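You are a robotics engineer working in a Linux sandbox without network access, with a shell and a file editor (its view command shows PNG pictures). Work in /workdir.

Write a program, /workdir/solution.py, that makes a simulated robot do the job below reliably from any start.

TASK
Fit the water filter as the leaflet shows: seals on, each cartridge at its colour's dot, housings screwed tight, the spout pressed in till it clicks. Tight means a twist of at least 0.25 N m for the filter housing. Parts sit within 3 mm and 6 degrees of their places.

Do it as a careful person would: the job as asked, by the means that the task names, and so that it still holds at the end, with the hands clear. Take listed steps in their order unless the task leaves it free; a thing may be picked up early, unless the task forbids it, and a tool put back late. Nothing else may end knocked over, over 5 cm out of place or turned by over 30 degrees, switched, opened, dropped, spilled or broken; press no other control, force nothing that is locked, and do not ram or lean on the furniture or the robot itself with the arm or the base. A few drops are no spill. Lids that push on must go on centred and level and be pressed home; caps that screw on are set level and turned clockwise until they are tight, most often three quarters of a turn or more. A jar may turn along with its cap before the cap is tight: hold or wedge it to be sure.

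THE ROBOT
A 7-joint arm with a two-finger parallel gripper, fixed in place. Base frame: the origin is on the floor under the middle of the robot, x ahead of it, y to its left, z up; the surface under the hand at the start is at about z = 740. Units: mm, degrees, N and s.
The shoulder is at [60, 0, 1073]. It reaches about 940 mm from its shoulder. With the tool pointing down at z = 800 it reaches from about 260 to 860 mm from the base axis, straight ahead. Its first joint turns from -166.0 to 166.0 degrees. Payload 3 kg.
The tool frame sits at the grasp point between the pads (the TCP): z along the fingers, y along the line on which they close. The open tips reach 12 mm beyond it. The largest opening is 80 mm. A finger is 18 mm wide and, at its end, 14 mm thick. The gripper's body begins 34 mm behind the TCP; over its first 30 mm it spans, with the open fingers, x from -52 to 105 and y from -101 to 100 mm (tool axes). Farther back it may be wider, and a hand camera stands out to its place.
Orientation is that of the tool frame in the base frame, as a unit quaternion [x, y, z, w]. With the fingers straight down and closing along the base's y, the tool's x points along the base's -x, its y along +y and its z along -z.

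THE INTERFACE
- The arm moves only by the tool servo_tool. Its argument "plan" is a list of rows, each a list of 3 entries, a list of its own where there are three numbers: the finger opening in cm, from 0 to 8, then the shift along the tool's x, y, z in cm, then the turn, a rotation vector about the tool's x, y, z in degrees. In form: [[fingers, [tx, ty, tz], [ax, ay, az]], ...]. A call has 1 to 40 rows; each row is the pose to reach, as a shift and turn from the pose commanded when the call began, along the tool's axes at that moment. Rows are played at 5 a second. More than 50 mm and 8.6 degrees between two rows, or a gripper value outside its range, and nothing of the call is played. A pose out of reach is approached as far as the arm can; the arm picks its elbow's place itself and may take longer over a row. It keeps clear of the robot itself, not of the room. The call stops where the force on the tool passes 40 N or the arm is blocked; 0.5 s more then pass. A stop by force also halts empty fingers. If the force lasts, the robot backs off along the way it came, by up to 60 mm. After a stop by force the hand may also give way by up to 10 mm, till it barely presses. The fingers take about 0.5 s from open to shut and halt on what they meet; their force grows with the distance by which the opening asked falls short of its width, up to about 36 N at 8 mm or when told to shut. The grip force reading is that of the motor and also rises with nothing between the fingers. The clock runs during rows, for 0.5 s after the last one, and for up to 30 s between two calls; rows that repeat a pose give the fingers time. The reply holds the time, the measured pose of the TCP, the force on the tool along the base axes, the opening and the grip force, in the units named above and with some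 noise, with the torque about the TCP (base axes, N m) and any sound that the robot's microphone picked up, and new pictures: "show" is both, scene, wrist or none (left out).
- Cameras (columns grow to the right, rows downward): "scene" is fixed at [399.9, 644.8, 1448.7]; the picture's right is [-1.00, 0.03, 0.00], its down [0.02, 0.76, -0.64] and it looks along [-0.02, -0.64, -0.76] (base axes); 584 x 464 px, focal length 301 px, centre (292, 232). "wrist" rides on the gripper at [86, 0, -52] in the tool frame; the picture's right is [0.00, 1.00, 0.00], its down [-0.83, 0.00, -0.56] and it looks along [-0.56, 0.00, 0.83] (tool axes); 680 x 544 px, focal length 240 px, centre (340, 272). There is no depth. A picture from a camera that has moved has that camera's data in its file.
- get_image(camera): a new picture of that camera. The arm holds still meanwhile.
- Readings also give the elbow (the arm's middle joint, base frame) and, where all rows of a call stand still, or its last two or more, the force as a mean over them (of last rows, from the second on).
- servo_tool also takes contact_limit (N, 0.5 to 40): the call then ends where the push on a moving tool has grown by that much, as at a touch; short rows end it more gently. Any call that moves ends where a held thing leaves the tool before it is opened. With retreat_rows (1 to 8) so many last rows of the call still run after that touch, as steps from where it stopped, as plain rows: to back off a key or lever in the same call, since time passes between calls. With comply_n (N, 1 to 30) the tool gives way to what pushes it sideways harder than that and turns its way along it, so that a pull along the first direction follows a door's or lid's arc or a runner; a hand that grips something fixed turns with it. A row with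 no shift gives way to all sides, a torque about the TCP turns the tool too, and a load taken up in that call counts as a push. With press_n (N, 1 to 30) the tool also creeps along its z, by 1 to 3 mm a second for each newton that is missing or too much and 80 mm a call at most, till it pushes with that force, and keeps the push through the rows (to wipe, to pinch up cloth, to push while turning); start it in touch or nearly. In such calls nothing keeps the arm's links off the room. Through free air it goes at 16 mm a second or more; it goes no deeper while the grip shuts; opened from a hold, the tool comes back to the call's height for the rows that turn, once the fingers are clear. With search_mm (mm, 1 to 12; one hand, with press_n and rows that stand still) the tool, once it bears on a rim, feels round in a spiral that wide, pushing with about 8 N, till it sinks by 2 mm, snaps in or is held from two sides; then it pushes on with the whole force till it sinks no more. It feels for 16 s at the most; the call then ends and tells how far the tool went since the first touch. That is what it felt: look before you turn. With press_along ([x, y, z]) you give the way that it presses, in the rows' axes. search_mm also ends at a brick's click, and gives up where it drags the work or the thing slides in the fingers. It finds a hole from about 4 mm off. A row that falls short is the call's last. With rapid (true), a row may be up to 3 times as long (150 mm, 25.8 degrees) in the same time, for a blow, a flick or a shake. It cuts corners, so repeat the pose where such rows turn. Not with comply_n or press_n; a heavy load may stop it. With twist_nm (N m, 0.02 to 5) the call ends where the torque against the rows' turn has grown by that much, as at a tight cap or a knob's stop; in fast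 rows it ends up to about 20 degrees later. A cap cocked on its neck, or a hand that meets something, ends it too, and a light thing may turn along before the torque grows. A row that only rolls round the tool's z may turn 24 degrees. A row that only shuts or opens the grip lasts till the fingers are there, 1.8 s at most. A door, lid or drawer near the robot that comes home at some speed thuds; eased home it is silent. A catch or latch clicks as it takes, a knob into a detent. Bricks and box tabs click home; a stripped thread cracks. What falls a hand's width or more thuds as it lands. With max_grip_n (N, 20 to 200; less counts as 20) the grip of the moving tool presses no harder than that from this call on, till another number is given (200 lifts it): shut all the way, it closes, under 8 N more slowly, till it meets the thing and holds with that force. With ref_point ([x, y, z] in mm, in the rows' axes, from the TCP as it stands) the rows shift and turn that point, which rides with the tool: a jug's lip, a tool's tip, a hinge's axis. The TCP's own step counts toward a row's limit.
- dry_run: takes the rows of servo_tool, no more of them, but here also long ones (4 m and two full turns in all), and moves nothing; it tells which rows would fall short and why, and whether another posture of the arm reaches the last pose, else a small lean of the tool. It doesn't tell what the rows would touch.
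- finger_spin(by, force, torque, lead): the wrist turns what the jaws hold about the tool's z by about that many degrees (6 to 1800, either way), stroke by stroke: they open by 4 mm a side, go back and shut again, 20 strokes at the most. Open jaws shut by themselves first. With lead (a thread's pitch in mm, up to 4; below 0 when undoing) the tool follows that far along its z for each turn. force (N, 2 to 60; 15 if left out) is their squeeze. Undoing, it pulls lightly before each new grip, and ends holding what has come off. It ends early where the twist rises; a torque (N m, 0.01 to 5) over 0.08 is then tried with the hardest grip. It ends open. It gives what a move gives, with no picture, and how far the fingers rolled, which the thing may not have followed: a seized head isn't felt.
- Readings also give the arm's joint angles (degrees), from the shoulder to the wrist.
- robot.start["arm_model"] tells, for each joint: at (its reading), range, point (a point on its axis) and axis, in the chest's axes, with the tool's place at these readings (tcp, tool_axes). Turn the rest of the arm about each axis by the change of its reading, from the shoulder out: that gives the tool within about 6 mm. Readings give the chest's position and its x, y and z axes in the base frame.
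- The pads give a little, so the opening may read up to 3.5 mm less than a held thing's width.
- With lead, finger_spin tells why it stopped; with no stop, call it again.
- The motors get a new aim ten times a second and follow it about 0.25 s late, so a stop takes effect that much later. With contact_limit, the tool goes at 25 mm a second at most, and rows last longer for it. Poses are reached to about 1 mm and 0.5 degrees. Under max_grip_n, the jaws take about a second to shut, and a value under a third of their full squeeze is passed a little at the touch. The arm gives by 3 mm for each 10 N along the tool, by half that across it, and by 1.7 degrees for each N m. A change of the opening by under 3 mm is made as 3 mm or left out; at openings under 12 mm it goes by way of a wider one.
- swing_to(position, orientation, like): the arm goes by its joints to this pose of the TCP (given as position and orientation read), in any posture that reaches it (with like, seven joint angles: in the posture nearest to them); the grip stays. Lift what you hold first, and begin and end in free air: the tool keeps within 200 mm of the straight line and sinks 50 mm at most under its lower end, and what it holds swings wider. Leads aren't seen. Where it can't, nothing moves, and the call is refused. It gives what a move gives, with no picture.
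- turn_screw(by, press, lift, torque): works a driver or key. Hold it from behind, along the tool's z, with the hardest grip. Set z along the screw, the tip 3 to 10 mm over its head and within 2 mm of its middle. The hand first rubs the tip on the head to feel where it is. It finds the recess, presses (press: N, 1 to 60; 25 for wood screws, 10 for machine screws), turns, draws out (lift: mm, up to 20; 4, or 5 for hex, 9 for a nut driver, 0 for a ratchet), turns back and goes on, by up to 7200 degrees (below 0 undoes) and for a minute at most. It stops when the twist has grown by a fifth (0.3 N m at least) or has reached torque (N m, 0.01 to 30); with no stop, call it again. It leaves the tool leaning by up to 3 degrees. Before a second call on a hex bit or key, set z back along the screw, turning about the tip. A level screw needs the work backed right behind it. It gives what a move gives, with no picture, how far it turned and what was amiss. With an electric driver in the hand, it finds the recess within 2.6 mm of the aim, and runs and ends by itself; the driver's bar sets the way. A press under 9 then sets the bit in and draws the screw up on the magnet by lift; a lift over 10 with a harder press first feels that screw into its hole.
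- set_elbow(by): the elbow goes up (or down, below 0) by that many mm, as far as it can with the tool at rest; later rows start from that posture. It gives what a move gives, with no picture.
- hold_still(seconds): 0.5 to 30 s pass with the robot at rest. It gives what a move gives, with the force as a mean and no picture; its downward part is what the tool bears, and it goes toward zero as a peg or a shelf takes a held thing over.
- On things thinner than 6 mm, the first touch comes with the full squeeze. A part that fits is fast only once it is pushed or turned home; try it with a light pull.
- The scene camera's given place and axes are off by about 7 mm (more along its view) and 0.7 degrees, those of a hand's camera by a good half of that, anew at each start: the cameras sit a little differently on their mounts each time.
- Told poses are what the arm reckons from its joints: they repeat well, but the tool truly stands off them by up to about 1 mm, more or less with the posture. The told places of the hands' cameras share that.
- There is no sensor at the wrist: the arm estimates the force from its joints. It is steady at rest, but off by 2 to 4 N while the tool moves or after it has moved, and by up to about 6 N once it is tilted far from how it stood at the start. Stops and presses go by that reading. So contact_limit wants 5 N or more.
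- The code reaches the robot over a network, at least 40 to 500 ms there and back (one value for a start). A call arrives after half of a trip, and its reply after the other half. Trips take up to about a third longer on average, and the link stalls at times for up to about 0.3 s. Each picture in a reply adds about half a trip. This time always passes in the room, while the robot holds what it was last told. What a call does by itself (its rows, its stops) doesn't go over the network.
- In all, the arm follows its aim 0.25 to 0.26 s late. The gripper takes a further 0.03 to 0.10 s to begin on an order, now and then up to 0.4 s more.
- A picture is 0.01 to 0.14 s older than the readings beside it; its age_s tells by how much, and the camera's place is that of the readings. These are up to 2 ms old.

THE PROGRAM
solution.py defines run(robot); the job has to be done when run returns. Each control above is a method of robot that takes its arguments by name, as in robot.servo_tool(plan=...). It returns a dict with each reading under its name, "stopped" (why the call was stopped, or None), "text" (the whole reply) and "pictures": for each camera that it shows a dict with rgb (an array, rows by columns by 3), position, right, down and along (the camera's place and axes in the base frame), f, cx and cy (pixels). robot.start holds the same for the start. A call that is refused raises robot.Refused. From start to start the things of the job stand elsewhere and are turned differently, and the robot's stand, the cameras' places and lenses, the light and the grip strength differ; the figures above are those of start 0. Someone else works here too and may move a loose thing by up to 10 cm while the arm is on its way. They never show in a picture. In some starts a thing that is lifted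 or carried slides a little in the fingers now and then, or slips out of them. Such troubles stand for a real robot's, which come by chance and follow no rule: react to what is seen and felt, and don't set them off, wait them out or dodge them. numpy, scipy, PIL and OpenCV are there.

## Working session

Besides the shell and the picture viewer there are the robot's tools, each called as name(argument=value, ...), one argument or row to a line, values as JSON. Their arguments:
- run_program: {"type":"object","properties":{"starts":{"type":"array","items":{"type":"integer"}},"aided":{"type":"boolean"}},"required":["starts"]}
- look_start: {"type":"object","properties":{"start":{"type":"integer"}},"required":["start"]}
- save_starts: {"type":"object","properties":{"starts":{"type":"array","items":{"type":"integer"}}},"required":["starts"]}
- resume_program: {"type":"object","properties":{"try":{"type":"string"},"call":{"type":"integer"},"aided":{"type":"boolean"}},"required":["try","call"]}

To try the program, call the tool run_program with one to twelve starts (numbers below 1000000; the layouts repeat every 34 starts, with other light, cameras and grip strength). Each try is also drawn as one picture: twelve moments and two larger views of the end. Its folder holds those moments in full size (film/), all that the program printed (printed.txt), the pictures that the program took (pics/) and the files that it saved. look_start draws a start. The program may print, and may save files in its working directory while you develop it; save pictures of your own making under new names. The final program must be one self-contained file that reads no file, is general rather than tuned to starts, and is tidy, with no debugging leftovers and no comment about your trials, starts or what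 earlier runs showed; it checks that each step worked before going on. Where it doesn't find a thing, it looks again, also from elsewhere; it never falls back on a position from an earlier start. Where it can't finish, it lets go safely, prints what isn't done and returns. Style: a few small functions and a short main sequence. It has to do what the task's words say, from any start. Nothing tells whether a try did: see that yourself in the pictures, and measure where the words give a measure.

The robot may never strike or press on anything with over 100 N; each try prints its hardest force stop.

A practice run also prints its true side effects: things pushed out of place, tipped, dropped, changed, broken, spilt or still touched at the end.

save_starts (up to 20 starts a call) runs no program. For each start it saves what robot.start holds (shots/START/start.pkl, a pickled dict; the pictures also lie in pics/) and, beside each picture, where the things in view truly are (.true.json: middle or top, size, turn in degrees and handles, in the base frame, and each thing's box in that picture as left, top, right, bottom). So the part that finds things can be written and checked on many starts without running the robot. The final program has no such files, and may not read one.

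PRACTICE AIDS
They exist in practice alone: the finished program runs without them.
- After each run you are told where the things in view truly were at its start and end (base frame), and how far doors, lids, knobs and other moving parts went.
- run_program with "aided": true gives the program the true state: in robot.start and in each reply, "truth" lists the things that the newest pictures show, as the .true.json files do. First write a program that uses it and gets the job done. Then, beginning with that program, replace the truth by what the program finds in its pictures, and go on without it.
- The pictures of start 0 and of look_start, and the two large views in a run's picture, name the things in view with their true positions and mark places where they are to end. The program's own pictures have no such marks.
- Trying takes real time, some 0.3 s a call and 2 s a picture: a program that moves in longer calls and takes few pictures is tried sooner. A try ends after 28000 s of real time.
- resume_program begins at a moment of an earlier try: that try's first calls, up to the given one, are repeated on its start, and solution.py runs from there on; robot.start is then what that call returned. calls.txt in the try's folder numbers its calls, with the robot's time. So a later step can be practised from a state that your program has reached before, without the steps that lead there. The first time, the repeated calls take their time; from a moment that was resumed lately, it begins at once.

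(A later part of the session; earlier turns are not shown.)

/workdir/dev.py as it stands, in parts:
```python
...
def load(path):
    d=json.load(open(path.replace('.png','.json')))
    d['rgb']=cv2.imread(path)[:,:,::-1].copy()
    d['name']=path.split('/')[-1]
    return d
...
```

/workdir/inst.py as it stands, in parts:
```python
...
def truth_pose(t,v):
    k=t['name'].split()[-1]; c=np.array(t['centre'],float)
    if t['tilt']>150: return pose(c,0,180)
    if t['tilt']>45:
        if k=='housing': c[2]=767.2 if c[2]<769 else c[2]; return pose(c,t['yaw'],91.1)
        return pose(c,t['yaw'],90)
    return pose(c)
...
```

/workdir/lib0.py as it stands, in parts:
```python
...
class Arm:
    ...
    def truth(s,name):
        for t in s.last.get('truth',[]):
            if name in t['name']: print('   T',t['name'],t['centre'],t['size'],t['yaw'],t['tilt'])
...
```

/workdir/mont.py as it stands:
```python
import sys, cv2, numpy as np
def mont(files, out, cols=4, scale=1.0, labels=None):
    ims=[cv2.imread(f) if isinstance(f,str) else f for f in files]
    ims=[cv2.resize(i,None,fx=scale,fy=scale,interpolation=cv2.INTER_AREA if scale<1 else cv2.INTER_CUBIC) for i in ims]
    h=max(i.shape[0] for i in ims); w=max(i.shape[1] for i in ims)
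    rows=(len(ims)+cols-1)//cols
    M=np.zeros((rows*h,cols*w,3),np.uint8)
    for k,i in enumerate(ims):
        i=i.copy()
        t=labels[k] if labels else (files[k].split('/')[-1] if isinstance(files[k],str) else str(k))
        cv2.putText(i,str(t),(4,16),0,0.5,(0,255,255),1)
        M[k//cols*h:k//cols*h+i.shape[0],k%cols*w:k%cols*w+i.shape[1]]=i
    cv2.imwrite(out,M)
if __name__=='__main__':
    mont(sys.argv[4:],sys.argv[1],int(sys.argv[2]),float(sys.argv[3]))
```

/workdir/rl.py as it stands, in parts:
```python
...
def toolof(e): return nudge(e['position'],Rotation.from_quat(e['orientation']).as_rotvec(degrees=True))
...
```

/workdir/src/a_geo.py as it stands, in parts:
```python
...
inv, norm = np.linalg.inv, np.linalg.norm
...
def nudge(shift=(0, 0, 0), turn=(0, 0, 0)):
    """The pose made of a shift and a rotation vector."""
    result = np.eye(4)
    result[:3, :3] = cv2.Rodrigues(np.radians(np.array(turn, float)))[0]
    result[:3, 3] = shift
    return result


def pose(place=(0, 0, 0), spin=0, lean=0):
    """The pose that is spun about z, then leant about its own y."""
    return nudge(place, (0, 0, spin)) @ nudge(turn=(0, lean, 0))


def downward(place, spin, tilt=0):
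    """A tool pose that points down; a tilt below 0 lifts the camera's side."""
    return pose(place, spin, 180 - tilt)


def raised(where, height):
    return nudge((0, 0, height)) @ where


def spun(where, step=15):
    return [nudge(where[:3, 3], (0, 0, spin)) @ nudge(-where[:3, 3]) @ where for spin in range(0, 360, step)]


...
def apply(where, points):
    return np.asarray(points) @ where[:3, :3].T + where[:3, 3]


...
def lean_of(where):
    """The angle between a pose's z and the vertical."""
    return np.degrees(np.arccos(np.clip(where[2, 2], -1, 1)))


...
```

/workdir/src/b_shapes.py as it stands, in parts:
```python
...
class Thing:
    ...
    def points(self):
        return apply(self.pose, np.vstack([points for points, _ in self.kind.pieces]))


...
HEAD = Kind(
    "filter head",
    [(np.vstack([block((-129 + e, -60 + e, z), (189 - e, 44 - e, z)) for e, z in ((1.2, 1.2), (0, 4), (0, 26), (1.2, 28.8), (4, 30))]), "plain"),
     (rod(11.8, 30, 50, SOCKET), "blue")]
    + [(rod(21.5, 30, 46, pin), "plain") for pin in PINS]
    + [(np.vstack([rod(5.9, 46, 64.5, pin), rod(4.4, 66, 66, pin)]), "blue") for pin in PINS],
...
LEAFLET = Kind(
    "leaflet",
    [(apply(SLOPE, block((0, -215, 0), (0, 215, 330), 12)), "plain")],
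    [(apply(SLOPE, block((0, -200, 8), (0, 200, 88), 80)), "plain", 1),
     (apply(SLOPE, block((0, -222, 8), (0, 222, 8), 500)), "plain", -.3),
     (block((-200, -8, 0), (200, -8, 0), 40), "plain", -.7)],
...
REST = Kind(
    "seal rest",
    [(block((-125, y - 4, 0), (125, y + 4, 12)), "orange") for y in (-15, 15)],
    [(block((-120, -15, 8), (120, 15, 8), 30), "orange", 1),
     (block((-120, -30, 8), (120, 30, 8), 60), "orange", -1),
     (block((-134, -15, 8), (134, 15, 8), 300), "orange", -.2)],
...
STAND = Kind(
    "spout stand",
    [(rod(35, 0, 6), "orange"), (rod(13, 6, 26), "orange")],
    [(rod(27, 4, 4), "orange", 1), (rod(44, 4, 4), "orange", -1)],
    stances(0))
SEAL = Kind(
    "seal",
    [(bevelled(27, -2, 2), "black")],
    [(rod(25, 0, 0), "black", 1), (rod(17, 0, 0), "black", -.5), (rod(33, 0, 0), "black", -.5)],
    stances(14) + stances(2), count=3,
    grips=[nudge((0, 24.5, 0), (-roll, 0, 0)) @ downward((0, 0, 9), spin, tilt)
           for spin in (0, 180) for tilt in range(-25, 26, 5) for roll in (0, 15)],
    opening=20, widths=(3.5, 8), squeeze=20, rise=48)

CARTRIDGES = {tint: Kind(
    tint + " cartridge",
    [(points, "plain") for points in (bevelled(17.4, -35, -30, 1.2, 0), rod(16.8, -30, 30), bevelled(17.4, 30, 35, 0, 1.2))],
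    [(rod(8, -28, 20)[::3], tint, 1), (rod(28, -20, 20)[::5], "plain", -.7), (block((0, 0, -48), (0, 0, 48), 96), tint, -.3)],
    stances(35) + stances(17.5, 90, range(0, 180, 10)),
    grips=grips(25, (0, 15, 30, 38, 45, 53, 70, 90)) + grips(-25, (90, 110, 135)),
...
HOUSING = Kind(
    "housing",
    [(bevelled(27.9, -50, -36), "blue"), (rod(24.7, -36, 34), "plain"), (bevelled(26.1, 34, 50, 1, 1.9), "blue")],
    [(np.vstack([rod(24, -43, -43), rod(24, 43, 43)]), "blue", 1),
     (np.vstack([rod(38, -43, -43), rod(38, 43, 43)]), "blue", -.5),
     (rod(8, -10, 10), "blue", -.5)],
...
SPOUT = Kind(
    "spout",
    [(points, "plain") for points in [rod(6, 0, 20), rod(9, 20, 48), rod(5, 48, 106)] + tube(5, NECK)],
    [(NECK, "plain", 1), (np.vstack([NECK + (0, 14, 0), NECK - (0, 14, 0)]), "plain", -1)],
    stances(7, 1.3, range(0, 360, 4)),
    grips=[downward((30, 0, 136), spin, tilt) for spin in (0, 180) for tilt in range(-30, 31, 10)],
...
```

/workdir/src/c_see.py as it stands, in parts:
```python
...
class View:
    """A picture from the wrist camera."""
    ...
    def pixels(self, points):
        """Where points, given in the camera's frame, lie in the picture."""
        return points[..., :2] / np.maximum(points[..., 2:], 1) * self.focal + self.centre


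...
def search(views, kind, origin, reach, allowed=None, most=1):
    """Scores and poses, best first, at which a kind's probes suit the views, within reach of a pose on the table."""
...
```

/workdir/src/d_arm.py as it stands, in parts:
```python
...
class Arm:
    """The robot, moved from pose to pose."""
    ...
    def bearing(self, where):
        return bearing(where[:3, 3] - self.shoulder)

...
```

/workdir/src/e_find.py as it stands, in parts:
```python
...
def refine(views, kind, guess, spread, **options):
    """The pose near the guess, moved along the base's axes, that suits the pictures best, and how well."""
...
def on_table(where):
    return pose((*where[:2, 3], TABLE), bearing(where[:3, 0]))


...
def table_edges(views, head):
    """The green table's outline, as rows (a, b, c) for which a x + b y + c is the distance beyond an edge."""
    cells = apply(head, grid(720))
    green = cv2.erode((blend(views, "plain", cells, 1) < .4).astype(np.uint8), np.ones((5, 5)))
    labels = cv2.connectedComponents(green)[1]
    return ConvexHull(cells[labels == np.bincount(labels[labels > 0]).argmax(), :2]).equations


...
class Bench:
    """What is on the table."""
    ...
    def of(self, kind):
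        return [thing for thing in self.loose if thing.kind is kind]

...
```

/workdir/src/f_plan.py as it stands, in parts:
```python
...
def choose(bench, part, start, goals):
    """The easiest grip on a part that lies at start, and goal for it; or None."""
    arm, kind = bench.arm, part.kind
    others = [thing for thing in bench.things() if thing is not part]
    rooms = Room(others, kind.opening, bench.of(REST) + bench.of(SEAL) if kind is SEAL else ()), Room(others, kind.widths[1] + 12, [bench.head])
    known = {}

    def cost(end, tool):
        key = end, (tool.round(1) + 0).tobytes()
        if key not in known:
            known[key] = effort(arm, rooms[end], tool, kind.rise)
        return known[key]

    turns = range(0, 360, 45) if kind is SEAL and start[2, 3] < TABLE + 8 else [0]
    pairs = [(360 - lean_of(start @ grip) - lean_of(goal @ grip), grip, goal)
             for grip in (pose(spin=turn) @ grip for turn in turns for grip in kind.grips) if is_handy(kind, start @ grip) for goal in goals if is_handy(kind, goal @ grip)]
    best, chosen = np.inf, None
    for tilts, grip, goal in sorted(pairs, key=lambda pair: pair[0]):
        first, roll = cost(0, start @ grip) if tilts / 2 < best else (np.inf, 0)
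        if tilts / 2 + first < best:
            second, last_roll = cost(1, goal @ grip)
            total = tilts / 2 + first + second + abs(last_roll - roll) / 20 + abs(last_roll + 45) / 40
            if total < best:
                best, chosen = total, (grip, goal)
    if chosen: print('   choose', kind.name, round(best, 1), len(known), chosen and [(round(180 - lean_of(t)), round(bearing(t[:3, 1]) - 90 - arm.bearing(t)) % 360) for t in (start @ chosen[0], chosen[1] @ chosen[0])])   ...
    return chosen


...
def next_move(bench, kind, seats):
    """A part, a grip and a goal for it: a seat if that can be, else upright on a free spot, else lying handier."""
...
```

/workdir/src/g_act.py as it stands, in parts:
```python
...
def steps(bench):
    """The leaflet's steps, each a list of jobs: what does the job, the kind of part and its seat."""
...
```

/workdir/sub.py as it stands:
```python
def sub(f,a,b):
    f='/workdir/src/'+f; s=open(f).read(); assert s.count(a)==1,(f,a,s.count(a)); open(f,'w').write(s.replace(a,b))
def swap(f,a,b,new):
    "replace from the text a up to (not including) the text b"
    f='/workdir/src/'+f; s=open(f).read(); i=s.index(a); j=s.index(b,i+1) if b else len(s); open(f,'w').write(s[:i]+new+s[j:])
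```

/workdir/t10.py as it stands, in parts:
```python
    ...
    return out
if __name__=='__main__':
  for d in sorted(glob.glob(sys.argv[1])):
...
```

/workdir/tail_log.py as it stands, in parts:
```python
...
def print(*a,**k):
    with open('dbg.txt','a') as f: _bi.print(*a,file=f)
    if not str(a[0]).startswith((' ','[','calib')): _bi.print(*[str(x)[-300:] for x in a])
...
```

run_program(
  starts=[0,1,4,6,7,8,10,15,19,20,21,33],
  aided=true,
)

```text
start 0: the program ran to its end; ended at 433 s after 341 calls; force stops 1, the hardest at 40 N; side effects: none; picture: runs/020_start0/film.png
truly, at the start (base frame, mm): black seal middle [727.0, 327.0, 754.0], turned -81.0 degrees; white cartridge middle [641.0, 460.0, 775.0], turned 84.0 degrees; black seal middle [739.0, 247.0, 754.0], turned -81.0 degrees; black cartridge middle [596.0, 398.0, 775.0], turned 103.0 degrees; black seal middle [751.0, 168.0, 754.0], turned -81.0 degrees; orange cartridge middle [423.0, 302.0, 775.0], turned -91.0 degrees; filter housing middle [455.0, -57.0, 767.0], turned 119.0 degrees; filter housing middle [633.0, -210.0, 767.0], turned -90.0 degrees; filter housing middle [710.0, -90.0, 767.0], turned -6.0 degrees; spout middle [774.0, 0.0, 818.0], turned 1.0 degrees
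truly, at the end (base frame, mm): black seal middle [738.0, 313.0, 754.0], turned -80.0 degrees; white cartridge middle [641.0, 460.0, 775.0], turned 84.0 degrees; black seal middle [759.0, 247.0, 754.0], turned 71.0 degrees; black cartridge middle [596.0, 398.0, 775.0], turned 103.0 degrees; black seal middle [764.0, 154.0, 754.0], turned -80.0 degrees; orange cartridge middle [423.0, 302.0, 775.0], turned -91.0 degrees; filter housing middle [455.0, -57.0, 767.0], turned 119.0 degrees; filter housing middle [710.0, -90.0, 767.0], turned -6.0 degrees; spout middle [774.0, 0.0, 818.0], turned 1.0 degrees; seal rest middle [752.0, 231.0, 746.0], turned -81.0 degrees; leaflet middle [927.0, 157.0, 873.0], turned -92.0 degrees; spout stand middle [773.0, 29.0, 754.0], turned -89.0 degrees
CRASH 5), tool); arm.settle(tool)
    ~~~~~~~~^^^^^^^^^^^^^^^^^^^^^^^^
  File "solution.py", line 491, in move
    raise Trouble(stopped)
<run_path>.Trouble: stopped in row 5: the force on the tool passed its limit at 40 N (the readings are from after the stop); the commanded pose is now the measured one

start 1: the program ran to its end; ended at 135 s after 80 calls; force stops 1, the hardest at 40 N; side effects: wf seal1 is still touched; picture: runs/020_start1/film.png
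truly, at the start (base frame, mm): black seal middle [787.0, 219.0, 754.0], turned -94.0 degrees; white cartridge middle [539.0, 395.0, 775.0], turned -154.0 degrees; black seal middle [781.0, 140.0, 754.0], turned -94.0 degrees; black cartridge middle [722.0, 303.0, 775.0], turned 169.0 degrees; black seal middle [775.0, 60.0, 754.0], turned -94.0 degrees; orange cartridge middle [433.0, 203.0, 775.0], turned -19.0 degrees; filter housing middle [441.0, -174.0, 767.0], turned -173.0 degrees; filter housing middle [532.0, -344.0, 767.0], turned -10.0 degrees; filter housing middle [677.0, -261.0, 767.0], turned -85.0 degrees; spout middle [760.0, -146.0, 818.0], turned 18.0 degrees
truly, at the end (base frame, mm): black seal middle [789.0, 216.0, 754.0], turned -94.0 degrees; white cartridge middle [539.0, 395.0, 775.0], turned -154.0 degrees; black seal middle [787.0, 140.0, 773.0], turned -78.0 degrees; black cartridge middle [722.0, 303.0, 775.0], turned 169.0 degrees; black seal middle [777.0, 56.0, 754.0], turned -94.0 degrees; orange cartridge middle [433.0, 203.0, 775.0], turned -19.0 degrees; filter housing middle [441.0, -174.0, 767.0], turned -173.0 degrees; filter housing middle [532.0, -344.0, 767.0], turned -10.0 degrees; filter housing middle [677.0, -261.0, 767.0], turned -85.0 degrees; spout middle [760.0, -146.0, 818.0], turned 18.0 degrees; seal rest middle [783.0, 135.0, 746.0], turned -94.0 degrees; leaflet middle [937.0, 30.0, 873.0], turned -90.0 degrees; spout stand middle [751.0, -118.0, 754.0], turned -72.0 degrees
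REFUSED servo_tool row 2 steps farther than a row can; nothing moved
CRASH le "solution.py", line 483, in play
    return self.call("servo_tool", plan=plan, **options)
           ~~~~~~~~~^^^^^^^^^^^^^^^^^^^^^^^^^^^^^^^^^^^^
  File "solution.py", line 470, in call
    raise Trouble(refusal) from refusal
<run_path>.Trouble: row 2 steps farther than a row can; nothing moved

start 4: the program ran to its end; ended at 4 s after 2 calls; force stops 0; side effects: none; picture: runs/020_start4/film.png
truly, at the start (base frame, mm): black seal middle [513.0, -541.0, 754.0], turned -128.0 degrees; white cartridge middle [622.0, -276.0, 775.0], turned 60.0 degrees; black seal middle [464.0, -604.0, 754.0], turned -128.0 degrees; black cartridge middle [583.0, -447.0, 775.0], turned 50.0 degrees; black seal middle [415.0, -668.0, 754.0], turned -128.0 degrees; orange cartridge middle [389.0, -280.0, 775.0], turned 104.0 degrees; filter housing middle [116.0, -595.0, 767.0], turned -50.0 degrees; filter housing middle [118.0, -768.0, 767.0], turned -34.0 degrees; filter housing middle [205.0, -745.0, 790.0], turned -135.0 degrees; spout middle [307.0, -766.0, 818.0], turned -57.0 degrees; seal rest middle [464.0, -604.0, 746.0], turned -128.0 degrees
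truly, at the end (base frame, mm): black seal middle [513.0, -541.0, 754.0], turned -128.0 degrees; white cartridge middle [622.0, -276.0, 775.0], turned 60.0 degrees; black seal middle [464.0, -604.0, 754.0], turned -128.0 degrees; black cartridge middle [583.0, -447.0, 775.0], turned 50.0 degrees; black seal middle [415.0, -668.0, 754.0], turned -128.0 degrees; filter housing middle [116.0, -595.0, 767.0], turned -50.0 degrees; filter housing middle [118.0, -768.0, 767.0], turned -34.0 degrees; filter housing middle [205.0, -745.0, 790.0], turned -135.0 degrees; spout middle [307.0, -766.0, 818.0], turned -57.0 degrees; seal rest middle [464.0, -604.0, 746.0], turned -128.0 degrees; leaflet middle [551.0, -758.0, 873.0], turned -137.0 degrees; spout stand middle [332.0, -750.0, 754.0], turned -147.0 degrees
CRASH ^^^^^^^^^^^^^^^^^^^^^^^^^^^^^^^^^^^^^^^^^^^^^^^^^^^^^^^^^^^^^^^^
  File "solution.py", line 514, in hover
    self.swing(self.aloft(goal))
    ~~~~~~~~~~^^^^^^^^^^^^^^^^^^
  File "solution.py", line 475, in swing
    raise Trouble("a pose is out of reach")
<run_path>.Trouble: a pose is out of reach

start 6: the program ran to its end; ended at 162 s after 102 calls; force stops 0; side effects: wf seal1 is still touched; picture: runs/020_start6/film.png
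truly, at the start (base frame, mm): black seal middle [757.0, 302.0, 754.0], turned -102.0 degrees; white cartridge middle [584.0, 498.0, 775.0], turned -155.0 degrees; black seal middle [740.0, 223.0, 754.0], turned -102.0 degrees; black cartridge middle [650.0, 447.0, 775.0], turned 179.0 degrees; black seal middle [724.0, 145.0, 754.0], turned -102.0 degrees; orange cartridge middle [575.0, 337.0, 775.0], turned 25.0 degrees; filter housing middle [557.0, -144.0, 767.0], turned -14.0 degrees; filter housing middle [676.0, -221.0, 767.0], turned 76.0 degrees; filter housing middle [688.0, -94.0, 790.0], turned -92.0 degrees; spout middle [752.0, -34.0, 818.0], turned 11.0 degrees
truly, at the end (base frame, mm): black seal middle [760.0, 299.0, 754.0], turned -102.0 degrees; black seal middle [744.0, 222.0, 774.0], turned -54.0 degrees; black cartridge middle [650.0, 447.0, 775.0], turned 179.0 degrees; black seal middle [726.0, 143.0, 754.0], turned -102.0 degrees; orange cartridge middle [575.0, 337.0, 775.0], turned 25.0 degrees; filter housing middle [557.0, -144.0, 767.0], turned -14.0 degrees; filter housing middle [676.0, -221.0, 767.0], turned 76.0 degrees; filter housing middle [688.0, -94.0, 790.0], turned -92.0 degrees; spout middle [752.0, -34.0, 818.0], turned 11.0 degrees; seal rest middle [743.0, 220.0, 746.0], turned -102.0 degrees; leaflet middle [917.0, 176.0, 873.0], turned -92.0 degrees; spout stand middle [747.0, -5.0, 754.0], turned -79.0 degrees
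REFUSED servo_tool row 2 steps farther than a row can; nothing moved
CRASH le "solution.py", line 483, in play
    return self.call("servo_tool", plan=plan, **options)
           ~~~~~~~~~^^^^^^^^^^^^^^^^^^^^^^^^^^^^^^^^^^^^
  File "solution.py", line 470, in call
    raise Trouble(refusal) from refusal
<run_path>.Trouble: row 2 steps farther than a row can; nothing moved

start 7: the program ran to its end; ended at 18 s after 12 calls; force stops 0; side effects: wf seal1 is still touched; picture: runs/020_start7/film.png
truly, at the start (base frame, mm): black seal middle [767.0, 298.0, 754.0], turned -92.0 degrees; white cartridge middle [534.0, 446.0, 775.0], turned 46.0 degrees; black seal middle [764.0, 218.0, 754.0], turned -92.0 degrees; black cartridge middle [723.0, 416.0, 775.0], turned 145.0 degrees; black seal middle [761.0, 138.0, 754.0], turned -92.0 degrees; orange cartridge middle [526.0, 284.0, 775.0], turned -122.0 degrees; filter housing middle [485.0, -67.0, 767.0], turned 179.0 degrees; filter housing middle [614.0, -190.0, 767.0], turned 172.0 degrees; filter housing middle [827.0, -165.0, 767.0], turned -17.0 degrees; spout middle [714.0, -3.0, 818.0], turned -22.0 degrees
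truly, at the end (base frame, mm): black seal middle [767.0, 297.0, 754.0], turned -92.0 degrees; white cartridge middle [534.0, 446.0, 775.0], turned 46.0 degrees; black seal middle [764.0, 217.0, 775.0], turned -92.0 degrees; black cartridge middle [723.0, 416.0, 775.0], turned 145.0 degrees; black seal middle [761.0, 138.0, 754.0], turned -92.0 degrees; orange cartridge middle [526.0, 284.0, 775.0], turned -122.0 degrees; filter housing middle [485.0, -67.0, 767.0], turned 179.0 degrees; filter housing middle [614.0, -190.0, 767.0], turned 172.0 degrees; filter housing middle [827.0, -165.0, 767.0], turned -17.0 degrees; spout middle [714.0, -3.0, 818.0], turned -22.0 degrees; seal rest middle [764.0, 217.0, 746.0], turned -92.0 degrees; leaflet middle [919.0, 126.0, 873.0], turned -93.0 degrees; spout stand middle [725.0, 25.0, 754.0], turned -112.0 degrees
REFUSED servo_tool row 2 steps farther than a row can; nothing moved
CRASH le "solution.py", line 483, in play
    return self.call("servo_tool", plan=plan, **options)
           ~~~~~~~~~^^^^^^^^^^^^^^^^^^^^^^^^^^^^^^^^^^^^
  File "solution.py", line 470, in call
    raise Trouble(refusal) from refusal
<run_path>.Trouble: row 2 steps farther than a row can; nothing moved

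start 8: the program ran to its end; ended at 88 s after 67 calls; force stops 0; side effects: wf seal1 is still touched; picture: runs/020_start8/film.png
truly, at the start (base frame, mm): black seal middle [748.0, 299.0, 754.0], turned -97.0 degrees; white cartridge middle [542.0, 508.0, 775.0], turned 145.0 degrees; black seal middle [739.0, 220.0, 754.0], turned -97.0 degrees; black cartridge middle [620.0, 422.0, 775.0], turned -149.0 degrees; black seal middle [730.0, 140.0, 754.0], turned -97.0 degrees; orange cartridge middle [456.0, 389.0, 775.0], turned 96.0 degrees; filter housing middle [568.0, -56.0, 767.0], turned -149.0 degrees; filter housing middle [575.0, -205.0, 767.0], turned -78.0 degrees; filter housing middle [764.0, -182.0, 767.0], turned 93.0 degrees; spout middle [751.0, -15.0, 818.0], turned 12.0 degrees
truly, at the end (base frame, mm): black seal middle [749.0, 298.0, 754.0], turned -97.0 degrees; white cartridge middle [542.0, 508.0, 775.0], turned 145.0 degrees; black seal middle [745.0, 218.0, 775.0], turned -70.0 degrees; black cartridge middle [620.0, 422.0, 775.0], turned -149.0 degrees; black seal middle [730.0, 139.0, 754.0], turned -97.0 degrees; orange cartridge middle [456.0, 389.0, 775.0], turned 96.0 degrees; filter housing middle [568.0, -56.0, 767.0], turned -149.0 degrees; filter housing middle [575.0, -205.0, 767.0], turned -78.0 degrees; filter housing middle [764.0, -182.0, 767.0], turned 93.0 degrees; spout middle [751.0, -15.0, 818.0], turned 12.0 degrees; seal rest middle [740.0, 218.0, 746.0], turned -97.0 degrees; spout stand middle [745.0, 14.0, 754.0], turned -78.0 degrees; leaflet middle [928.0, 161.0, 873.0], turned -91.0 degrees
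REFUSED servo_tool row 2 steps farther than a row can; nothing moved
CRASH le "solution.py", line 483, in play
    return self.call("servo_tool", plan=plan, **options)
           ~~~~~~~~~^^^^^^^^^^^^^^^^^^^^^^^^^^^^^^^^^^^^
  File "solution.py", line 470, in call
    raise Trouble(refusal) from refusal
<run_path>.Trouble: row 2 steps farther than a row can; nothing moved

start 10: the program ran to its end; ended at 70 s after 44 calls; force stops 1, the hardest at 40 N; side effects: seal rest is still touched; picture: runs/020_start10/film.png
truly, at the start (base frame, mm): black seal middle [730.0, 307.0, 754.0], turned -80.0 degrees; white cartridge middle [637.0, 493.0, 775.0], turned -125.0 degrees; black seal middle [745.0, 228.0, 754.0], turned -80.0 degrees; black cartridge middle [702.0, 401.0, 775.0], turned 42.0 degrees; black seal middle [759.0, 150.0, 754.0], turned -80.0 degrees; orange cartridge middle [512.0, 414.0, 775.0], turned -48.0 degrees; filter housing middle [515.0, -66.0, 767.0], turned -24.0 degrees; filter housing middle [563.0, -202.0, 767.0], turned -156.0 degrees; filter housing middle [743.0, -127.0, 767.0], turned -39.0 degrees; spout middle [732.0, 10.0, 818.0], turned 6.0 degrees; spout stand middle [729.0, 40.0, 754.0], turned -84.0 degrees; seal rest middle [745.0, 228.0, 746.0], turned -80.0 degrees
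truly, at the end (base frame, mm): black seal middle [736.0, 300.0, 754.0], turned -80.0 degrees; white cartridge middle [637.0, 493.0, 775.0], turned -125.0 degrees; black seal middle [754.0, 221.0, 754.0], turned -75.0 degrees; black cartridge middle [702.0, 401.0, 775.0], turned 42.0 degrees; black seal middle [764.0, 143.0, 754.0], turned -80.0 degrees; orange cartridge middle [512.0, 414.0, 775.0], turned -48.0 degrees; filter housing middle [515.0, -66.0, 767.0], turned -24.0 degrees; filter housing middle [563.0, -202.0, 767.0], turned -156.0 degrees; filter housing middle [743.0, -127.0, 767.0], turned -39.0 degrees; spout middle [732.0, 10.0, 818.0], turned 6.0 degrees; seal rest middle [750.0, 221.0, 746.0], turned -80.0 degrees; spout stand middle [729.0, 40.0, 754.0], turned -84.0 degrees; leaflet middle [922.0, 185.0, 873.0], turned -91.0 degrees
CRASH 5), tool); arm.settle(tool)
    ~~~~~~~~^^^^^^^^^^^^^^^^^^^^^^^^
  File "solution.py", line 491, in move
    raise Trouble(stopped)
<run_path>.Trouble: stopped in row 5: the force on the tool passed its limit at 40 N (the readings are from after the stop); the commanded pose is now the measured one

start 15: the program ran to its end; ended at 67 s after 40 calls; force stops 1, the hardest at 40 N; side effects: none; picture: runs/020_start15/film.png
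truly, at the start (base frame, mm): black seal middle [749.0, 150.0, 754.0], turned -101.0 degrees; white cartridge middle [494.0, 193.0, 775.0], turned 68.0 degrees; black seal middle [734.0, 72.0, 754.0], turned -101.0 degrees; black cartridge middle [608.0, 209.0, 775.0], turned -152.0 degrees; black seal middle [719.0, -7.0, 754.0], turned -101.0 degrees; orange cartridge middle [486.0, 132.0, 775.0], turned 89.0 degrees; filter housing middle [460.0, -337.0, 767.0], turned 7.0 degrees; filter housing middle [702.0, -451.0, 767.0], turned 110.0 degrees; filter housing middle [588.0, -357.0, 767.0], turned -180.0 degrees; spout middle [742.0, -219.0, 818.0], turned 1.0 degrees; seal rest middle [734.0, 72.0, 746.0], turned -101.0 degrees; spout stand middle [741.0, -189.0, 754.0], turned -89.0 degrees
truly, at the end (base frame, mm): black seal middle [749.0, 149.0, 754.0], turned -101.0 degrees; white cartridge middle [494.0, 193.0, 775.0], turned 68.0 degrees; black seal middle [738.0, 71.0, 754.0], turned -85.0 degrees; black cartridge middle [608.0, 209.0, 775.0], turned -152.0 degrees; black seal middle [719.0, -8.0, 754.0], turned -101.0 degrees; orange cartridge middle [486.0, 132.0, 775.0], turned 89.0 degrees; filter housing middle [460.0, -337.0, 767.0], turned 7.0 degrees; filter housing middle [702.0, -451.0, 767.0], turned 110.0 degrees; filter housing middle [588.0, -357.0, 767.0], turned -180.0 degrees; spout middle [742.0, -219.0, 818.0], turned 1.0 degrees; seal rest middle [734.0, 70.0, 746.0], turned -101.0 degrees; leaflet middle [920.0, -14.0, 873.0], turned -87.0 degrees; spout stand middle [741.0, -189.0, 754.0], turned -89.0 degrees
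CRASH 5), tool); arm.settle(tool)
    ~~~~~~~~^^^^^^^^^^^^^^^^^^^^^^^^
  File "solution.py", line 491, in move
    raise Trouble(stopped)
<run_path>.Trouble: stopped in row 5: the force on the tool passed its limit at 40 N (the readings are from after the stop); the commanded pose is now the measured one

start 19: the program ran to its end; ended at 359 s after 260 calls; force stops 1, the hardest at 40 N; side effects: seal rest is still touched; picture: runs/020_start19/film.png
truly, at the start (base frame, mm): black seal middle [757.0, 312.0, 754.0], turned -92.0 degrees; white cartridge middle [547.0, 458.0, 775.0], turned 166.0 degrees; black seal middle [755.0, 232.0, 754.0], turned -92.0 degrees; black cartridge middle [631.0, 475.0, 775.0], turned -17.0 degrees; black seal middle [752.0, 152.0, 754.0], turned -92.0 degrees; orange cartridge middle [547.0, 264.0, 775.0], turned 54.0 degrees; filter housing middle [558.0, -80.0, 767.0], turned -139.0 degrees; filter housing middle [723.0, -199.0, 767.0], turned -166.0 degrees; filter housing middle [736.0, -109.0, 790.0], turned -92.0 degrees; spout middle [727.0, -2.0, 818.0], turned -18.0 degrees
truly, at the end (base frame, mm): black seal middle [767.0, 307.0, 754.0], turned -94.0 degrees; white cartridge middle [547.0, 458.0, 775.0], turned 166.0 degrees; black seal middle [767.0, 231.0, 754.0], turned 11.0 degrees; black cartridge middle [631.0, 475.0, 775.0], turned -17.0 degrees; black seal middle [757.0, 146.0, 754.0], turned -93.0 degrees; orange cartridge middle [547.0, 264.0, 775.0], turned 54.0 degrees; filter housing middle [558.0, -80.0, 767.0], turned -139.0 degrees; filter housing middle [723.0, -199.0, 767.0], turned -166.0 degrees; filter housing middle [736.0, -109.0, 790.0], turned -92.0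 degrees; spout middle [727.0, -2.0, 818.0], turned -18.0 degrees; seal rest middle [762.0, 227.0, 746.0], turned -94.0 degrees; leaflet middle [922.0, 162.0, 873.0], turned -91.0 degrees; spout stand middle [736.0, 26.0, 754.0], turned -108.0 degrees
CRASH 5), tool); arm.settle(tool)
    ~~~~~~~~^^^^^^^^^^^^^^^^^^^^^^^^
  File "solution.py", line 491, in move
    raise Trouble(stopped)
<run_path>.Trouble: stopped in row 5: the force on the tool passed its limit at 40 N (the readings are from after the stop); the commanded pose is now the measured one

start 20: the program ran to its end; ended at 39 s after 25 calls; force stops 0; side effects: wf seal1 is still touched; picture: runs/020_start20/film.png
truly, at the start (base frame, mm): black seal middle [750.0, 306.0, 754.0], turned -97.0 degrees; white cartridge middle [468.0, 452.0, 775.0], turned 102.0 degrees; black seal middle [740.0, 226.0, 754.0], turned -97.0 degrees; black cartridge middle [560.0, 285.0, 775.0], turned -75.0 degrees; black seal middle [731.0, 147.0, 754.0], turned -97.0 degrees; orange cartridge middle [454.0, 258.0, 775.0], turned -87.0 degrees; filter housing middle [517.0, -53.0, 767.0], turned 2.0 degrees; filter housing middle [564.0, -211.0, 767.0], turned 102.0 degrees; filter housing middle [783.0, -92.0, 790.0], turned -127.0 degrees; spout middle [744.0, 9.0, 818.0], turned 9.0 degrees; seal rest middle [740.0, 226.0, 746.0], turned -97.0 degrees
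truly, at the end (base frame, mm): black seal middle [750.0, 305.0, 754.0], turned -97.0 degrees; white cartridge middle [468.0, 452.0, 775.0], turned 102.0 degrees; black seal middle [742.0, 222.0, 775.0], turned -83.0 degrees; black cartridge middle [560.0, 285.0, 775.0], turned -75.0 degrees; black seal middle [721.0, 145.0, 754.0], turned -118.0 degrees; orange cartridge middle [454.0, 258.0, 775.0], turned -87.0 degrees; filter housing middle [517.0, -53.0, 767.0], turned 2.0 degrees; filter housing middle [564.0, -211.0, 767.0], turned 102.0 degrees; filter housing middle [783.0, -92.0, 790.0], turned -127.0 degrees; spout middle [744.0, 9.0, 818.0], turned 9.0 degrees; seal rest middle [740.0, 226.0, 746.0], turned -97.0 degrees; spout stand middle [740.0, 39.0, 754.0], turned -81.0 degrees; leaflet middle [920.0, 190.0, 873.0], turned -90.0 degrees
REFUSED servo_tool row 2 steps farther than a row can; nothing moved
CRASH le "solution.py", line 483, in play
    return self.call("servo_tool", plan=plan, **options)
           ~~~~~~~~~^^^^^^^^^^^^^^^^^^^^^^^^^^^^^^^^^^^^
  File "solution.py", line 470, in call
    raise Trouble(refusal) from refusal
<run_path>.Trouble: row 2 steps farther than a row can; nothing moved

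start 21: the program ran to its end; ended at 83 s after 59 calls; force stops 0; side effects: wf seal1 is still touched; picture: runs/020_start21/film.png
truly, at the start (base frame, mm): black seal middle [746.0, 294.0, 754.0], turned -90.0 degrees; white cartridge middle [542.0, 559.0, 775.0], turned 118.0 degrees; black seal middle [747.0, 214.0, 754.0], turned -90.0 degrees; black cartridge middle [642.0, 462.0, 775.0], turned -47.0 degrees; black seal middle [748.0, 134.0, 754.0], turned -90.0 degrees; orange cartridge middle [457.0, 250.0, 775.0], turned 118.0 degrees; filter housing middle [513.0, -101.0, 767.0], turned -6.0 degrees; filter housing middle [698.0, -181.0, 790.0], turned -79.0 degrees; filter housing middle [672.0, -81.0, 767.0], turned -120.0 degrees; spout middle [767.0, -1.0, 818.0], turned 3.0 degrees
truly, at the end (base frame, mm): black seal middle [748.0, 293.0, 754.0], turned -89.0 degrees; white cartridge middle [542.0, 559.0, 775.0], turned 118.0 degrees; black seal middle [751.0, 212.0, 774.0], turned -70.0 degrees; black cartridge middle [642.0, 462.0, 775.0], turned -47.0 degrees; black seal middle [749.0, 133.0, 754.0], turned -89.0 degrees; orange cartridge middle [457.0, 250.0, 775.0], turned 118.0 degrees; filter housing middle [513.0, -101.0, 767.0], turned -6.0 degrees; filter housing middle [698.0, -181.0, 790.0], turned -79.0 degrees; filter housing middle [672.0, -81.0, 767.0], turned -120.0 degrees; spout middle [767.0, -1.0, 818.0], turned 3.0 degrees; seal rest middle [749.0, 213.0, 746.0], turned -89.0 degrees; spout stand middle [765.0, 29.0, 754.0], turned -87.0 degrees; leaflet middle [924.0, 236.0, 873.0], turned -91.0 degrees
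REFUSED servo_tool row 2 steps farther than a row can; nothing moved
CRASH le "solution.py", line 483, in play
    return self.call("servo_tool", plan=plan, **options)
           ~~~~~~~~~^^^^^^^^^^^^^^^^^^^^^^^^^^^^^^^^^^^^
  File "solution.py", line 470, in call
    raise Trouble(refusal) from refusal
<run_path>.Trouble: row 2 steps farther than a row can; nothing moved

start 33: the program ran to its end; ended at 34 s after 19 calls; force stops 0; side effects: wf seal1 is still touched; picture: runs/020_start33/film.png
truly, at the start (base frame, mm): black seal middle [759.0, 97.0, 754.0], turned -96.0 degrees; white cartridge middle [506.0, 294.0, 775.0], turned -7.0 degrees; black seal middle [750.0, 18.0, 754.0], turned -96.0 degrees; black cartridge middle [628.0, 194.0, 775.0], turned -88.0 degrees; black seal middle [741.0, -62.0, 754.0], turned -96.0 degrees; orange cartridge middle [530.0, 71.0, 775.0], turned 23.0 degrees; filter housing middle [512.0, -276.0, 767.0], turned -47.0 degrees; filter housing middle [527.0, -432.0, 767.0], turned 76.0 degrees; filter housing middle [670.0, -326.0, 767.0], turned -110.0 degrees; spout middle [726.0, -203.0, 818.0], turned -13.0 degrees
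truly, at the end (base frame, mm): black seal middle [760.0, 97.0, 754.0], turned -97.0 degrees; white cartridge middle [506.0, 294.0, 775.0], turned -7.0 degrees; black seal middle [750.0, 18.0, 775.0], turned -92.0 degrees; black cartridge middle [628.0, 194.0, 775.0], turned -88.0 degrees; black seal middle [742.0, -62.0, 754.0], turned -97.0 degrees; orange cartridge middle [530.0, 71.0, 775.0], turned 23.0 degrees; filter housing middle [512.0, -276.0, 767.0], turned -47.0 degrees; filter housing middle [527.0, -432.0, 767.0], turned 76.0 degrees; filter housing middle [670.0, -326.0, 767.0], turned -110.0 degrees; spout middle [726.0, -203.0, 818.0], turned -13.0 degrees; seal rest middle [751.0, 18.0, 746.0], turned -97.0 degrees; spout stand middle [732.0, -174.0, 754.0], turned -103.0 degrees; leaflet middle [927.0, -103.0, 873.0], turned -89.0 degrees
```

```bash
cd /workdir && cat > st.py <<'EOF'
import sys,glob,collections,numpy as np
S=collections.defaultdict(list)
for d in sorted(glob.glob(sys.argv[1])):
    try: ls=[l for l in open(d+'/dbg.txt') if 'cyc' in l or 'remedy' in l]
    except: continue
    for i,l in enumerate(ls):
        if 'cyc' in l:
            p=l.split(); S[p[1],p[2]].append([float(x) for x in (p[4],p[6],p[7],p[9],p[12],p[13])])
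            if float(p[9])>6: print(d[9:],l.strip(),'|',ls[i+1].strip() if i+1<len(ls) else '')
for k,a in S.items():
    a=np.array(a); print(k,len(a),'w %.1f..%.1f'%(a[:,0].min(),a[:,0].max()),'notlifted',(a[:,1]<15).sum(),'tilt max',a[:,2].max(),'stuck',(a[:,3]>6).sum(),'rel',a[:,4:].mean(0).round(1),a[:,4:].std(0).round(1))
EOF
python st.py 'runs/020*'
```

```text
start0 cyc 0 1 w 5.0 lifted 21.0 0 after 21.0 0 rel 0.0 0.0 | remedy 0 0.0
start10 cyc 0 3 w 5.1 lifted 20.0 0 after 21.0 1 rel 0.2 1.0 | remedy 0 0.0
start19 cyc 0 3 w 5.1 lifted 15.0 0 after 20.0 1 rel 1.0 1.0 | remedy 0 0.0
start21 cyc 0 3 w 5.5 lifted 21.0 1 after 22.0 0 rel -1.0 1.0 | remedy 0 0.0
start33 cyc 0 3 w 5.2 lifted 20.0 0 after 22.0 1 rel 1.0 0.1 | remedy 0 21.0
start6 cyc 0 3 w 5.4 lifted 20.0 1 after 21.0 0 rel 0.0 0.0 | remedy 0 0.0
start6 cyc 0 1 w 5.0 lifted 20.0 0 after 21.0 0 rel 0.0 0.0 | remedy 0 0.0
start8 cyc 0 3 w 5.0 lifted 20.0 0 after 21.0 1 rel 0.0 0.0 | remedy 0 0.0
('0', '3') 29 w 5.0..5.5 notlifted 0 tilt max 1.0 stuck 6 rel [0.1 0.7] [0.7 0.5]
('0', '1') 27 w 5.0..5.5 notlifted 0 tilt max 1.0 stuck 2 rel [-0.2  0.9] [0.5 0.6]
('15', '3') 24 w 3.8..5.8 notlifted 0 tilt max 12.0 stuck 0 rel [-1.8  0.7] [1.3 0.4]
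('25', '3') 24 w 3.4..4.7 notlifted 0 tilt max 5.0 stuck 0 rel [-1.1  0.4] [1.  0.5]
('25', '5') 23 w 4.7..5.4 notlifted 1 tilt max 3.0 stuck 0 rel [-2.5  0.8] [0.7 0.5]
```

```bash
cd /workdir && cat > t36.py <<'EOF'
from rl import *
for s in (15,10,19,0,1):
    L=pickle.load(open('runs/020_start%d/log.pkl'%s,'rb'))['log']
    for n,e in enumerate(L):
        if e['stopped'] and '40 N' in e['stopped']:
            T=toolof(e); p=L[n-1]; r=[t for t in p['truth'] if t['name'].endswith('rest')][0]; R=pose(r['centre'],r['yaw'])
            ring=min([t for t in p['truth'] if t['name'].endswith('seal')],key=lambda t:norm(t['centre']-T[:3,3]))
            w=e['args']['plan'][-1]; G=toolof(p)@nudge(np.array(w[1])*10,w[2])
            print(s,n,'tilt %.0f'%(180-lean_of(T)),'tcp',T[:3,3],'goal',G[:3,3],'in rest',apply(inv(R),T[:3,3]),'ring',apply(inv(R),ring['centre']),e['force'],e['moment'],e['width'],np.array(e['joint angles']))
EOF
python t36.py
```

```text
15 39 tilt 1 tcp [732.6  46.2 764.2] goal [733.33  46.95 763.  ] in rest [23.63  3.17 18.2 ] ring [-1.74  3.74  8.  ] [-1.3, 0.3, 0.2] [0.08, -0.06, 0.13] 20.3 [   0.2   47.6    4.1   94.8   -4.3   38.6 -162.8]
10 43 tilt 0 tcp [757.6 196.9 764.3] goal [758.25 196.87 763.  ] in rest [25.05  3.3  18.3 ] ring [0.69 3.94 8.  ] [0.2, 1.5, 0.3] [0.0, -0.03, 0.11] 20.0 [  12.4   55.7    4.3   79.    -5.2   45.8 -171.4]
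19 259 tilt 0 tcp [765.2 206.4 763.9] goal [766.14 206.51 763.  ] in rest [20.33  4.63 17.9 ] ring [-4.34  4.71  8.  ] [3.8, -2.4, 1.2] [0.37, 0.61, 0.07] 20.1 [  10.    57.8    8.5   75.6   -9.7   47.3 -156.9]
0 340 tilt 0 tcp [761.7 221.5 763.3] goal [762.83 222.8  763.  ] in rest [10.9   8.09 17.3 ] ring [-14.71   9.42   8.  ] [1.2, -0.8, 0.1] [0.05, 0.15, 0.08] 20.2 [   9.9   58.1   10.2   75.6  -11.8   47.1 -165.6]
1 25 tilt 15 tcp [779.5 114.8 766.7] goal [779.5 114.9 765. ] in rest [24.25  0.19 20.7 ] ring [-0.  0.  8.] [0.3, 0.4, 3.1] [-0.09, 0.09, -0.1] 3.8 [  11.4   51.3   -2.4   92.7   -4.1   21.4 -162.4]
```

```bash
cd /workdir && ls runs | grep -v "^0[01][0-46-9]\|020" | tr '\n' ' '; cat > mklay.py <<'EOF'
"""dev: approximate true layouts of all 34 starts -> lay.pkl"""
from rl import *
from inst import truth_pose
out={}
for i in range(34):
    s=pickle.load(open(f'shots/{i}/start.pkl','rb')); T=dev.truth(i)
    v=View(s['pictures']['scene'],nudge((0,0,5000)),80); v.free[:]=1
    S=np.array([t['centre'] for t in T if t['name']=='black seal']); c=S.mean(0)
    # camera correction from the seals' and cartridges' boxes
    ts=[t for t in json.load(open(f'shots/{i}/pics/000_scene.true.json'))['things'] if 'seal' in t['name'] or 'cartr' in t['name'] or 'hous' in t['name']]
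    from scipy.optimize import least_squares
    def res(x):
        r=[]
        for t in ts:
            k=HOUSING if 'hous' in t['name'] else CARTRIDGES['white'] if 'cartr' in t['name'] else SEAL if t['name']=='black seal' else None
            if k is None: continue
            p=v.pixels(apply(inv(v.told@nudge(x[:3],x[3:])),Thing(k,truth_pose(t,v)).points())); b=np.array(t['box'])
            r+=list((p.min(0)+p.max(0))/2-(b[:2]+b[2:])/2)
        return np.r_[r,x[:3]/5,x[3:]/.5]
    x=least_squares(res,np.zeros(6),loss='soft_l1').x; v.camera=v.told@nudge(x[:3],x[3:])
    best=max((refine([v],HEAD,g,(20,20,0,0,0,10)) for _,g in search([v],HEAD,pose((*c[:2],740)),260,most=2)),key=lambda a:a[1])
    H=on_table(best[0]); leaf=next(search([v],LEAFLET,H@nudge((0,240,0)),160))[1]
    d=S[2]-S[0]; rest=pose((*c[:2],740),bearing(d))
    sp=[t for t in T if t['name']=='spout'][0]; w=pose(sp['centre'],sp['yaw']-90)@nudge((-29,0,0))
    things=[('seal rest',rest),('spout stand',pose((*w[:2,3],740))),('spout',pose((*w[:2,3],747),sp['yaw']-90,1.3))]
    for t in T:
        if t['name']=='black seal': things.append(('seal',pose(t['centre'])))
        elif 'cartr' in t['name']: things.append((t['name'],truth_pose(t,v)))
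        elif 'hous' in t['name']: things.append(('housing',truth_pose(t,v)))
    try: edges=table_edges([v],H)
    except Exception as e: edges=None
    out[i]=dict(head=H,leaflet=leaf,things=things,edges=edges,start={a:b for a,b in s.items() if a!='pictures'})
    ref=[f for f in glob.glob('runs/01[5679]_start%d/log.pkl'%i)]
    e=''
    for f in ref[:1]:
        st=pickle.load(open(f,'rb'))['state']
        if 'head' in st: e=str((inv(st['head'])@H)[:2,3].round(0))
    print(i,'%.2f'%best[1],(inv(H)@rest)[:2,3].round(0),(inv(H)@leaf)[:2,3].round(0),e,end=' | ')
pickle.dump(out,open('lay.pkl','wb'))
EOF
python mklay.py
```

```text
005_start0 015_start0 015_start1 015_start13 015_start2 015_start3 015_start30 015_start31 015_start4 0 0.95 [-57. 101.] [ 32. 192.] [-0.  0.] | 1 0.88 [-49. 143.] [ 60. 196.] [1. 1.] | 2 0.92 [ -9. 114.] [ 32. 188.] [-1.  1.] | 3 0.94 [-35. 111.] [ 60. 184.] [1. 0.] | 4 0.94 [-10. 117.] [ 28. 192.] [-0.  1.] | 5 0.70 [-64. 133.] [ 64. 192.] [0. 3.] | 6 0.64 [-33. 101.] [  8. 180.] [-1.  1.] | 7 0.88 [-28. 125.] [ 60. 184.] [ 1. -0.] | 8 0.75 [-29. 100.] [ 28. 192.] [-1.  2.] | Traceback (most recent call last):
  File "/workdir/mklay.py", line 20, in <module>
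    x=least_squares(res,np.zeros(6),loss='soft_l1').x; v.camera=v.told@nudge(x[:3],x[3:])
      ~~~~~~~~~~~~~^^^^^^^^^^^^^^^^^^^^^^^^^^^^^^^^
    return func(*args, **kwargs)
    vector_fun = VectorFunction(
        fun_wrapped,
    ...<6 lines>...
        workers=workers
    )
    self._update_fun()
    ~~~~~~~~~~~~~~~~^^
    self.f = self.fun_wrapped(xp_copy(self.x))
             ~~~~~~~~~~~~~~~~^^^^^^^^^^^^^^^^^
    return np.atleast_1d(self.fun(x))
                         ~~~~~~~~^^^
    return self.f(x, *self.args, **self.kwargs)
           ~~~~~~^^^^^^^^^^^^^^^^^^^^^^^^^^^^^^
  File "/workdir/mklay.py", line 17, in res
    p=v.pixels(apply(inv(v.told@nudge(x[:3],x[3:])),Thing(k,truth_pose(t,v)).points())); b=np.array(t['box'])
                                                                                                    ~^^^^^^^
KeyError: 'box'
```

```bash
cd /workdir && sed -i "s/if k is None: continue/if k is None or 'box' not in t: continue/" mklay.py && python mklay.py 2>&1 | tail -3 | cut -c400-2200
```

```text
.] [160. 132.] [ 13. 251.] | 10 0.78 [-38. 106.] [  4. 184.] [-0. -0.] | 11 0.92 [-41. 109.] [ 88. 184.] [ 2. -0.] | 12 0.24 [-237. -111.] [160. 144.]  | 13 0.86 [-88. 105.] [ 36. 188.] [ 1. -2.] | 14 0.69 [-20. 110.] [ 44. 188.]  | 15 0.86 [-82.  96.] [  8. 184.]  | 16 0.84 [-90.  86.] [ 80. 184.]  | 17 0.56 [-59. 121.] [ 44. 176.]  | 18 0.66 [-19. 120.] [-12. 176.]  | 19 0.65 [-40. 116.] [40. 92.]  | 20 0.57 [-36. 103.] [-12. 180.]  | 21 0.90 [-24. 109.] [-44. 188.]  | 22 0.70 [-65. 127.] [-20. 184.]  | 23 0.90 [-34. 133.] [ -4. 188.]  | 24 0.64 [-115.   88.] [-32. 192.]  | 25 0.57 [-44. 120.] [116. 188.]  | 26 0.86 [-28. 123.] [ 64. 176.]  | 27 0.55 [-22. 113.] [ 24. 184.]  | 28 0.24 [-107. -130.] [160. 144.]  | 29 0.97 [-44. 121.] [ 36. 184.]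  | 30 0.93 [-42. 103.] [-20. 192.] [0. 1.] | 31 0.95 [-35.  96.] [ 12. 192.] [-0.  0.] | 32 0.80 [-61. 123.] [  0. 176.]  | 33 0.83 [-28. 113.] [ 88. 192.]  | 
```

```bash
cd /workdir && python - <<'EOF'
s=open('mklay.py').read()
s=s.replace("    H=on_table(best[0]);","""    if best[1]<.5:
        w=View(s['pictures']['wrist'],toolof(s),80)
        best=max((refine([u],HEAD,g,(20,20,0,0,0,10),reaches=(12,6,3,2,1.5)) for u in (v,w) for _,g in search([u],HEAD,pose((*(c[:2]*.86),740)),100,most=6)),key=lambda a:a[1]*((inv(a[0])@np.r_[c,1])[1]>60))
    H=on_table(best[0]);""").replace("    d=S[2]-S[0]","    if abs((inv(H)@leaf)[1,3]-185)>20: leaf=H@pose((30,185,0))\n    d=S[2]-S[0]").replace("    print(i,'%.2f'","    if i in (9,12,19,28): print(i,'%.2f'")
open('mklay.py','w').write(s)
EOF
python mklay.py 2>&1 | tail -3
cat > plan.py <<'EOF'
"""dev: dry planning on all layouts.  plan.py steps [starts]"""
from rl import *
import io,contextlib
LAY=pickle.load(open('lay.pkl','rb')); KINDS={k.name:k for k in (REST,STAND,SEAL,HOUSING,SPOUT,*CARTRIDGES.values())}
def bench_of(i):
    D=LAY[i]; b=Bench.__new__(Bench); b.head=Thing(HEAD,D['head']); b.leaflet=Thing(LEAFLET,D['leaflet']); b.dots=('white','black','orange'); b.edges=D['edges']
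    b.fitted=[]; b.held=None; b.loose=[Thing(KINDS[n],w.copy()) for n,w in D['things']]
    for rest, seal in product(b.of(REST), b.of(SEAL)):
        seal.pose = pose(seal.pose[:3, 3], bearing(rest.pose[:3, 0]) + np.copysign(90, (inv(rest.pose) @ seal.pose)[0, 3]))
    class R: start=D['start']
    b.arm=Arm(R); return b
def dry(i,which):
    b=bench_of(i); out='%d'%i; t0=time.time()
    for k,st in enumerate(steps(b)):
        todo=[(kk,s) for p,kk,s in st]; n=0
        while todo and n<7:
            n+=1; kind,seat=todo.pop(0)
            if str(k) not in which: b.loose.remove(b.of(kind)[0]); b.fitted.append(Thing(kind,seat)); continue
            goals=[seat] if kind is SPOUT else spun(raised(seat,{SEAL:19,HOUSING:6}.get(kind,0)))
            try:
                for _ in range(4):
                    f=io.StringIO()
                    with contextlib.redirect_stdout(f): part,grip,goal=next_move(b,kind,goals)
                    out+=' |'+f.getvalue().splitlines()[-1].split('choose ')[1].replace(', ',',')
                    b.loose.remove(part)
                    if any(goal is g for g in goals): break
                    b.loose.append(Thing(part.kind,goal))
                b.fitted.append(Thing(kind,seat))
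            except Trouble as t: out+=' !!'+str(t)[:16]; todo.append((kind,seat))
    return out+' %.0fs'%(time.time()-t0)
if __name__=='__main__':
    from multiprocessing import Pool
    ids=[int(a) for a in sys.argv[2:]] or range(34)
    with Pool(2) as p:
        for o in p.imap(partial(dry,which=sys.argv[1]),ids): print(o,flush=True)
EOF
python - <<'EOF'
from sub import *
swap('b_shapes.py','    grips=[nudge((0, 24.5, 0)','    opening=20','''    grips=[nudge((0, 24.7, 0), (-roll, 0, 0)) @ pose(spin=spin) @ downward((-tilt / 13, 0, 10.3), 0, tilt)
           for spin in (0, 180) for tilt in (-35, -30, -25, 25, 30, 35) for roll in (0, 10)],
''')
swap('f_plan.py',"    if chosen: print('   choose'","    return chosen","""    if chosen: print('   choose', kind.name[:3], round(best), ' '.join('%d/%d/%d' % (180 - lean_of(t), abs(np.degrees(np.arcsin(t[2, 1]))) + .5, round(bearing(t[:3, 1]) - 90 - arm.bearing(t)) % 360) for t in (start @ chosen[0], chosen[1] @ chosen[0])))  # DEV
""")
EOF
export OMP_NUM_THREADS=1 OPENBLAS_NUM_THREADS=1; python plan.py 0 | sed 's/sea //g'
```

```text
9 0.67 [-105.   91.] [ 36. 188.] [-0.  1.] | 12 0.56 [-88. 127.] [160. 188.]  | 19 0.65 [-40. 116.] [ 30. 185.]  | 28 0.74 [-96. 112.] [ 48. 188.]  | 
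Still running in the background as job /tmp/bash_jobs.1000/ab92360d3dea (pid 4732).
```

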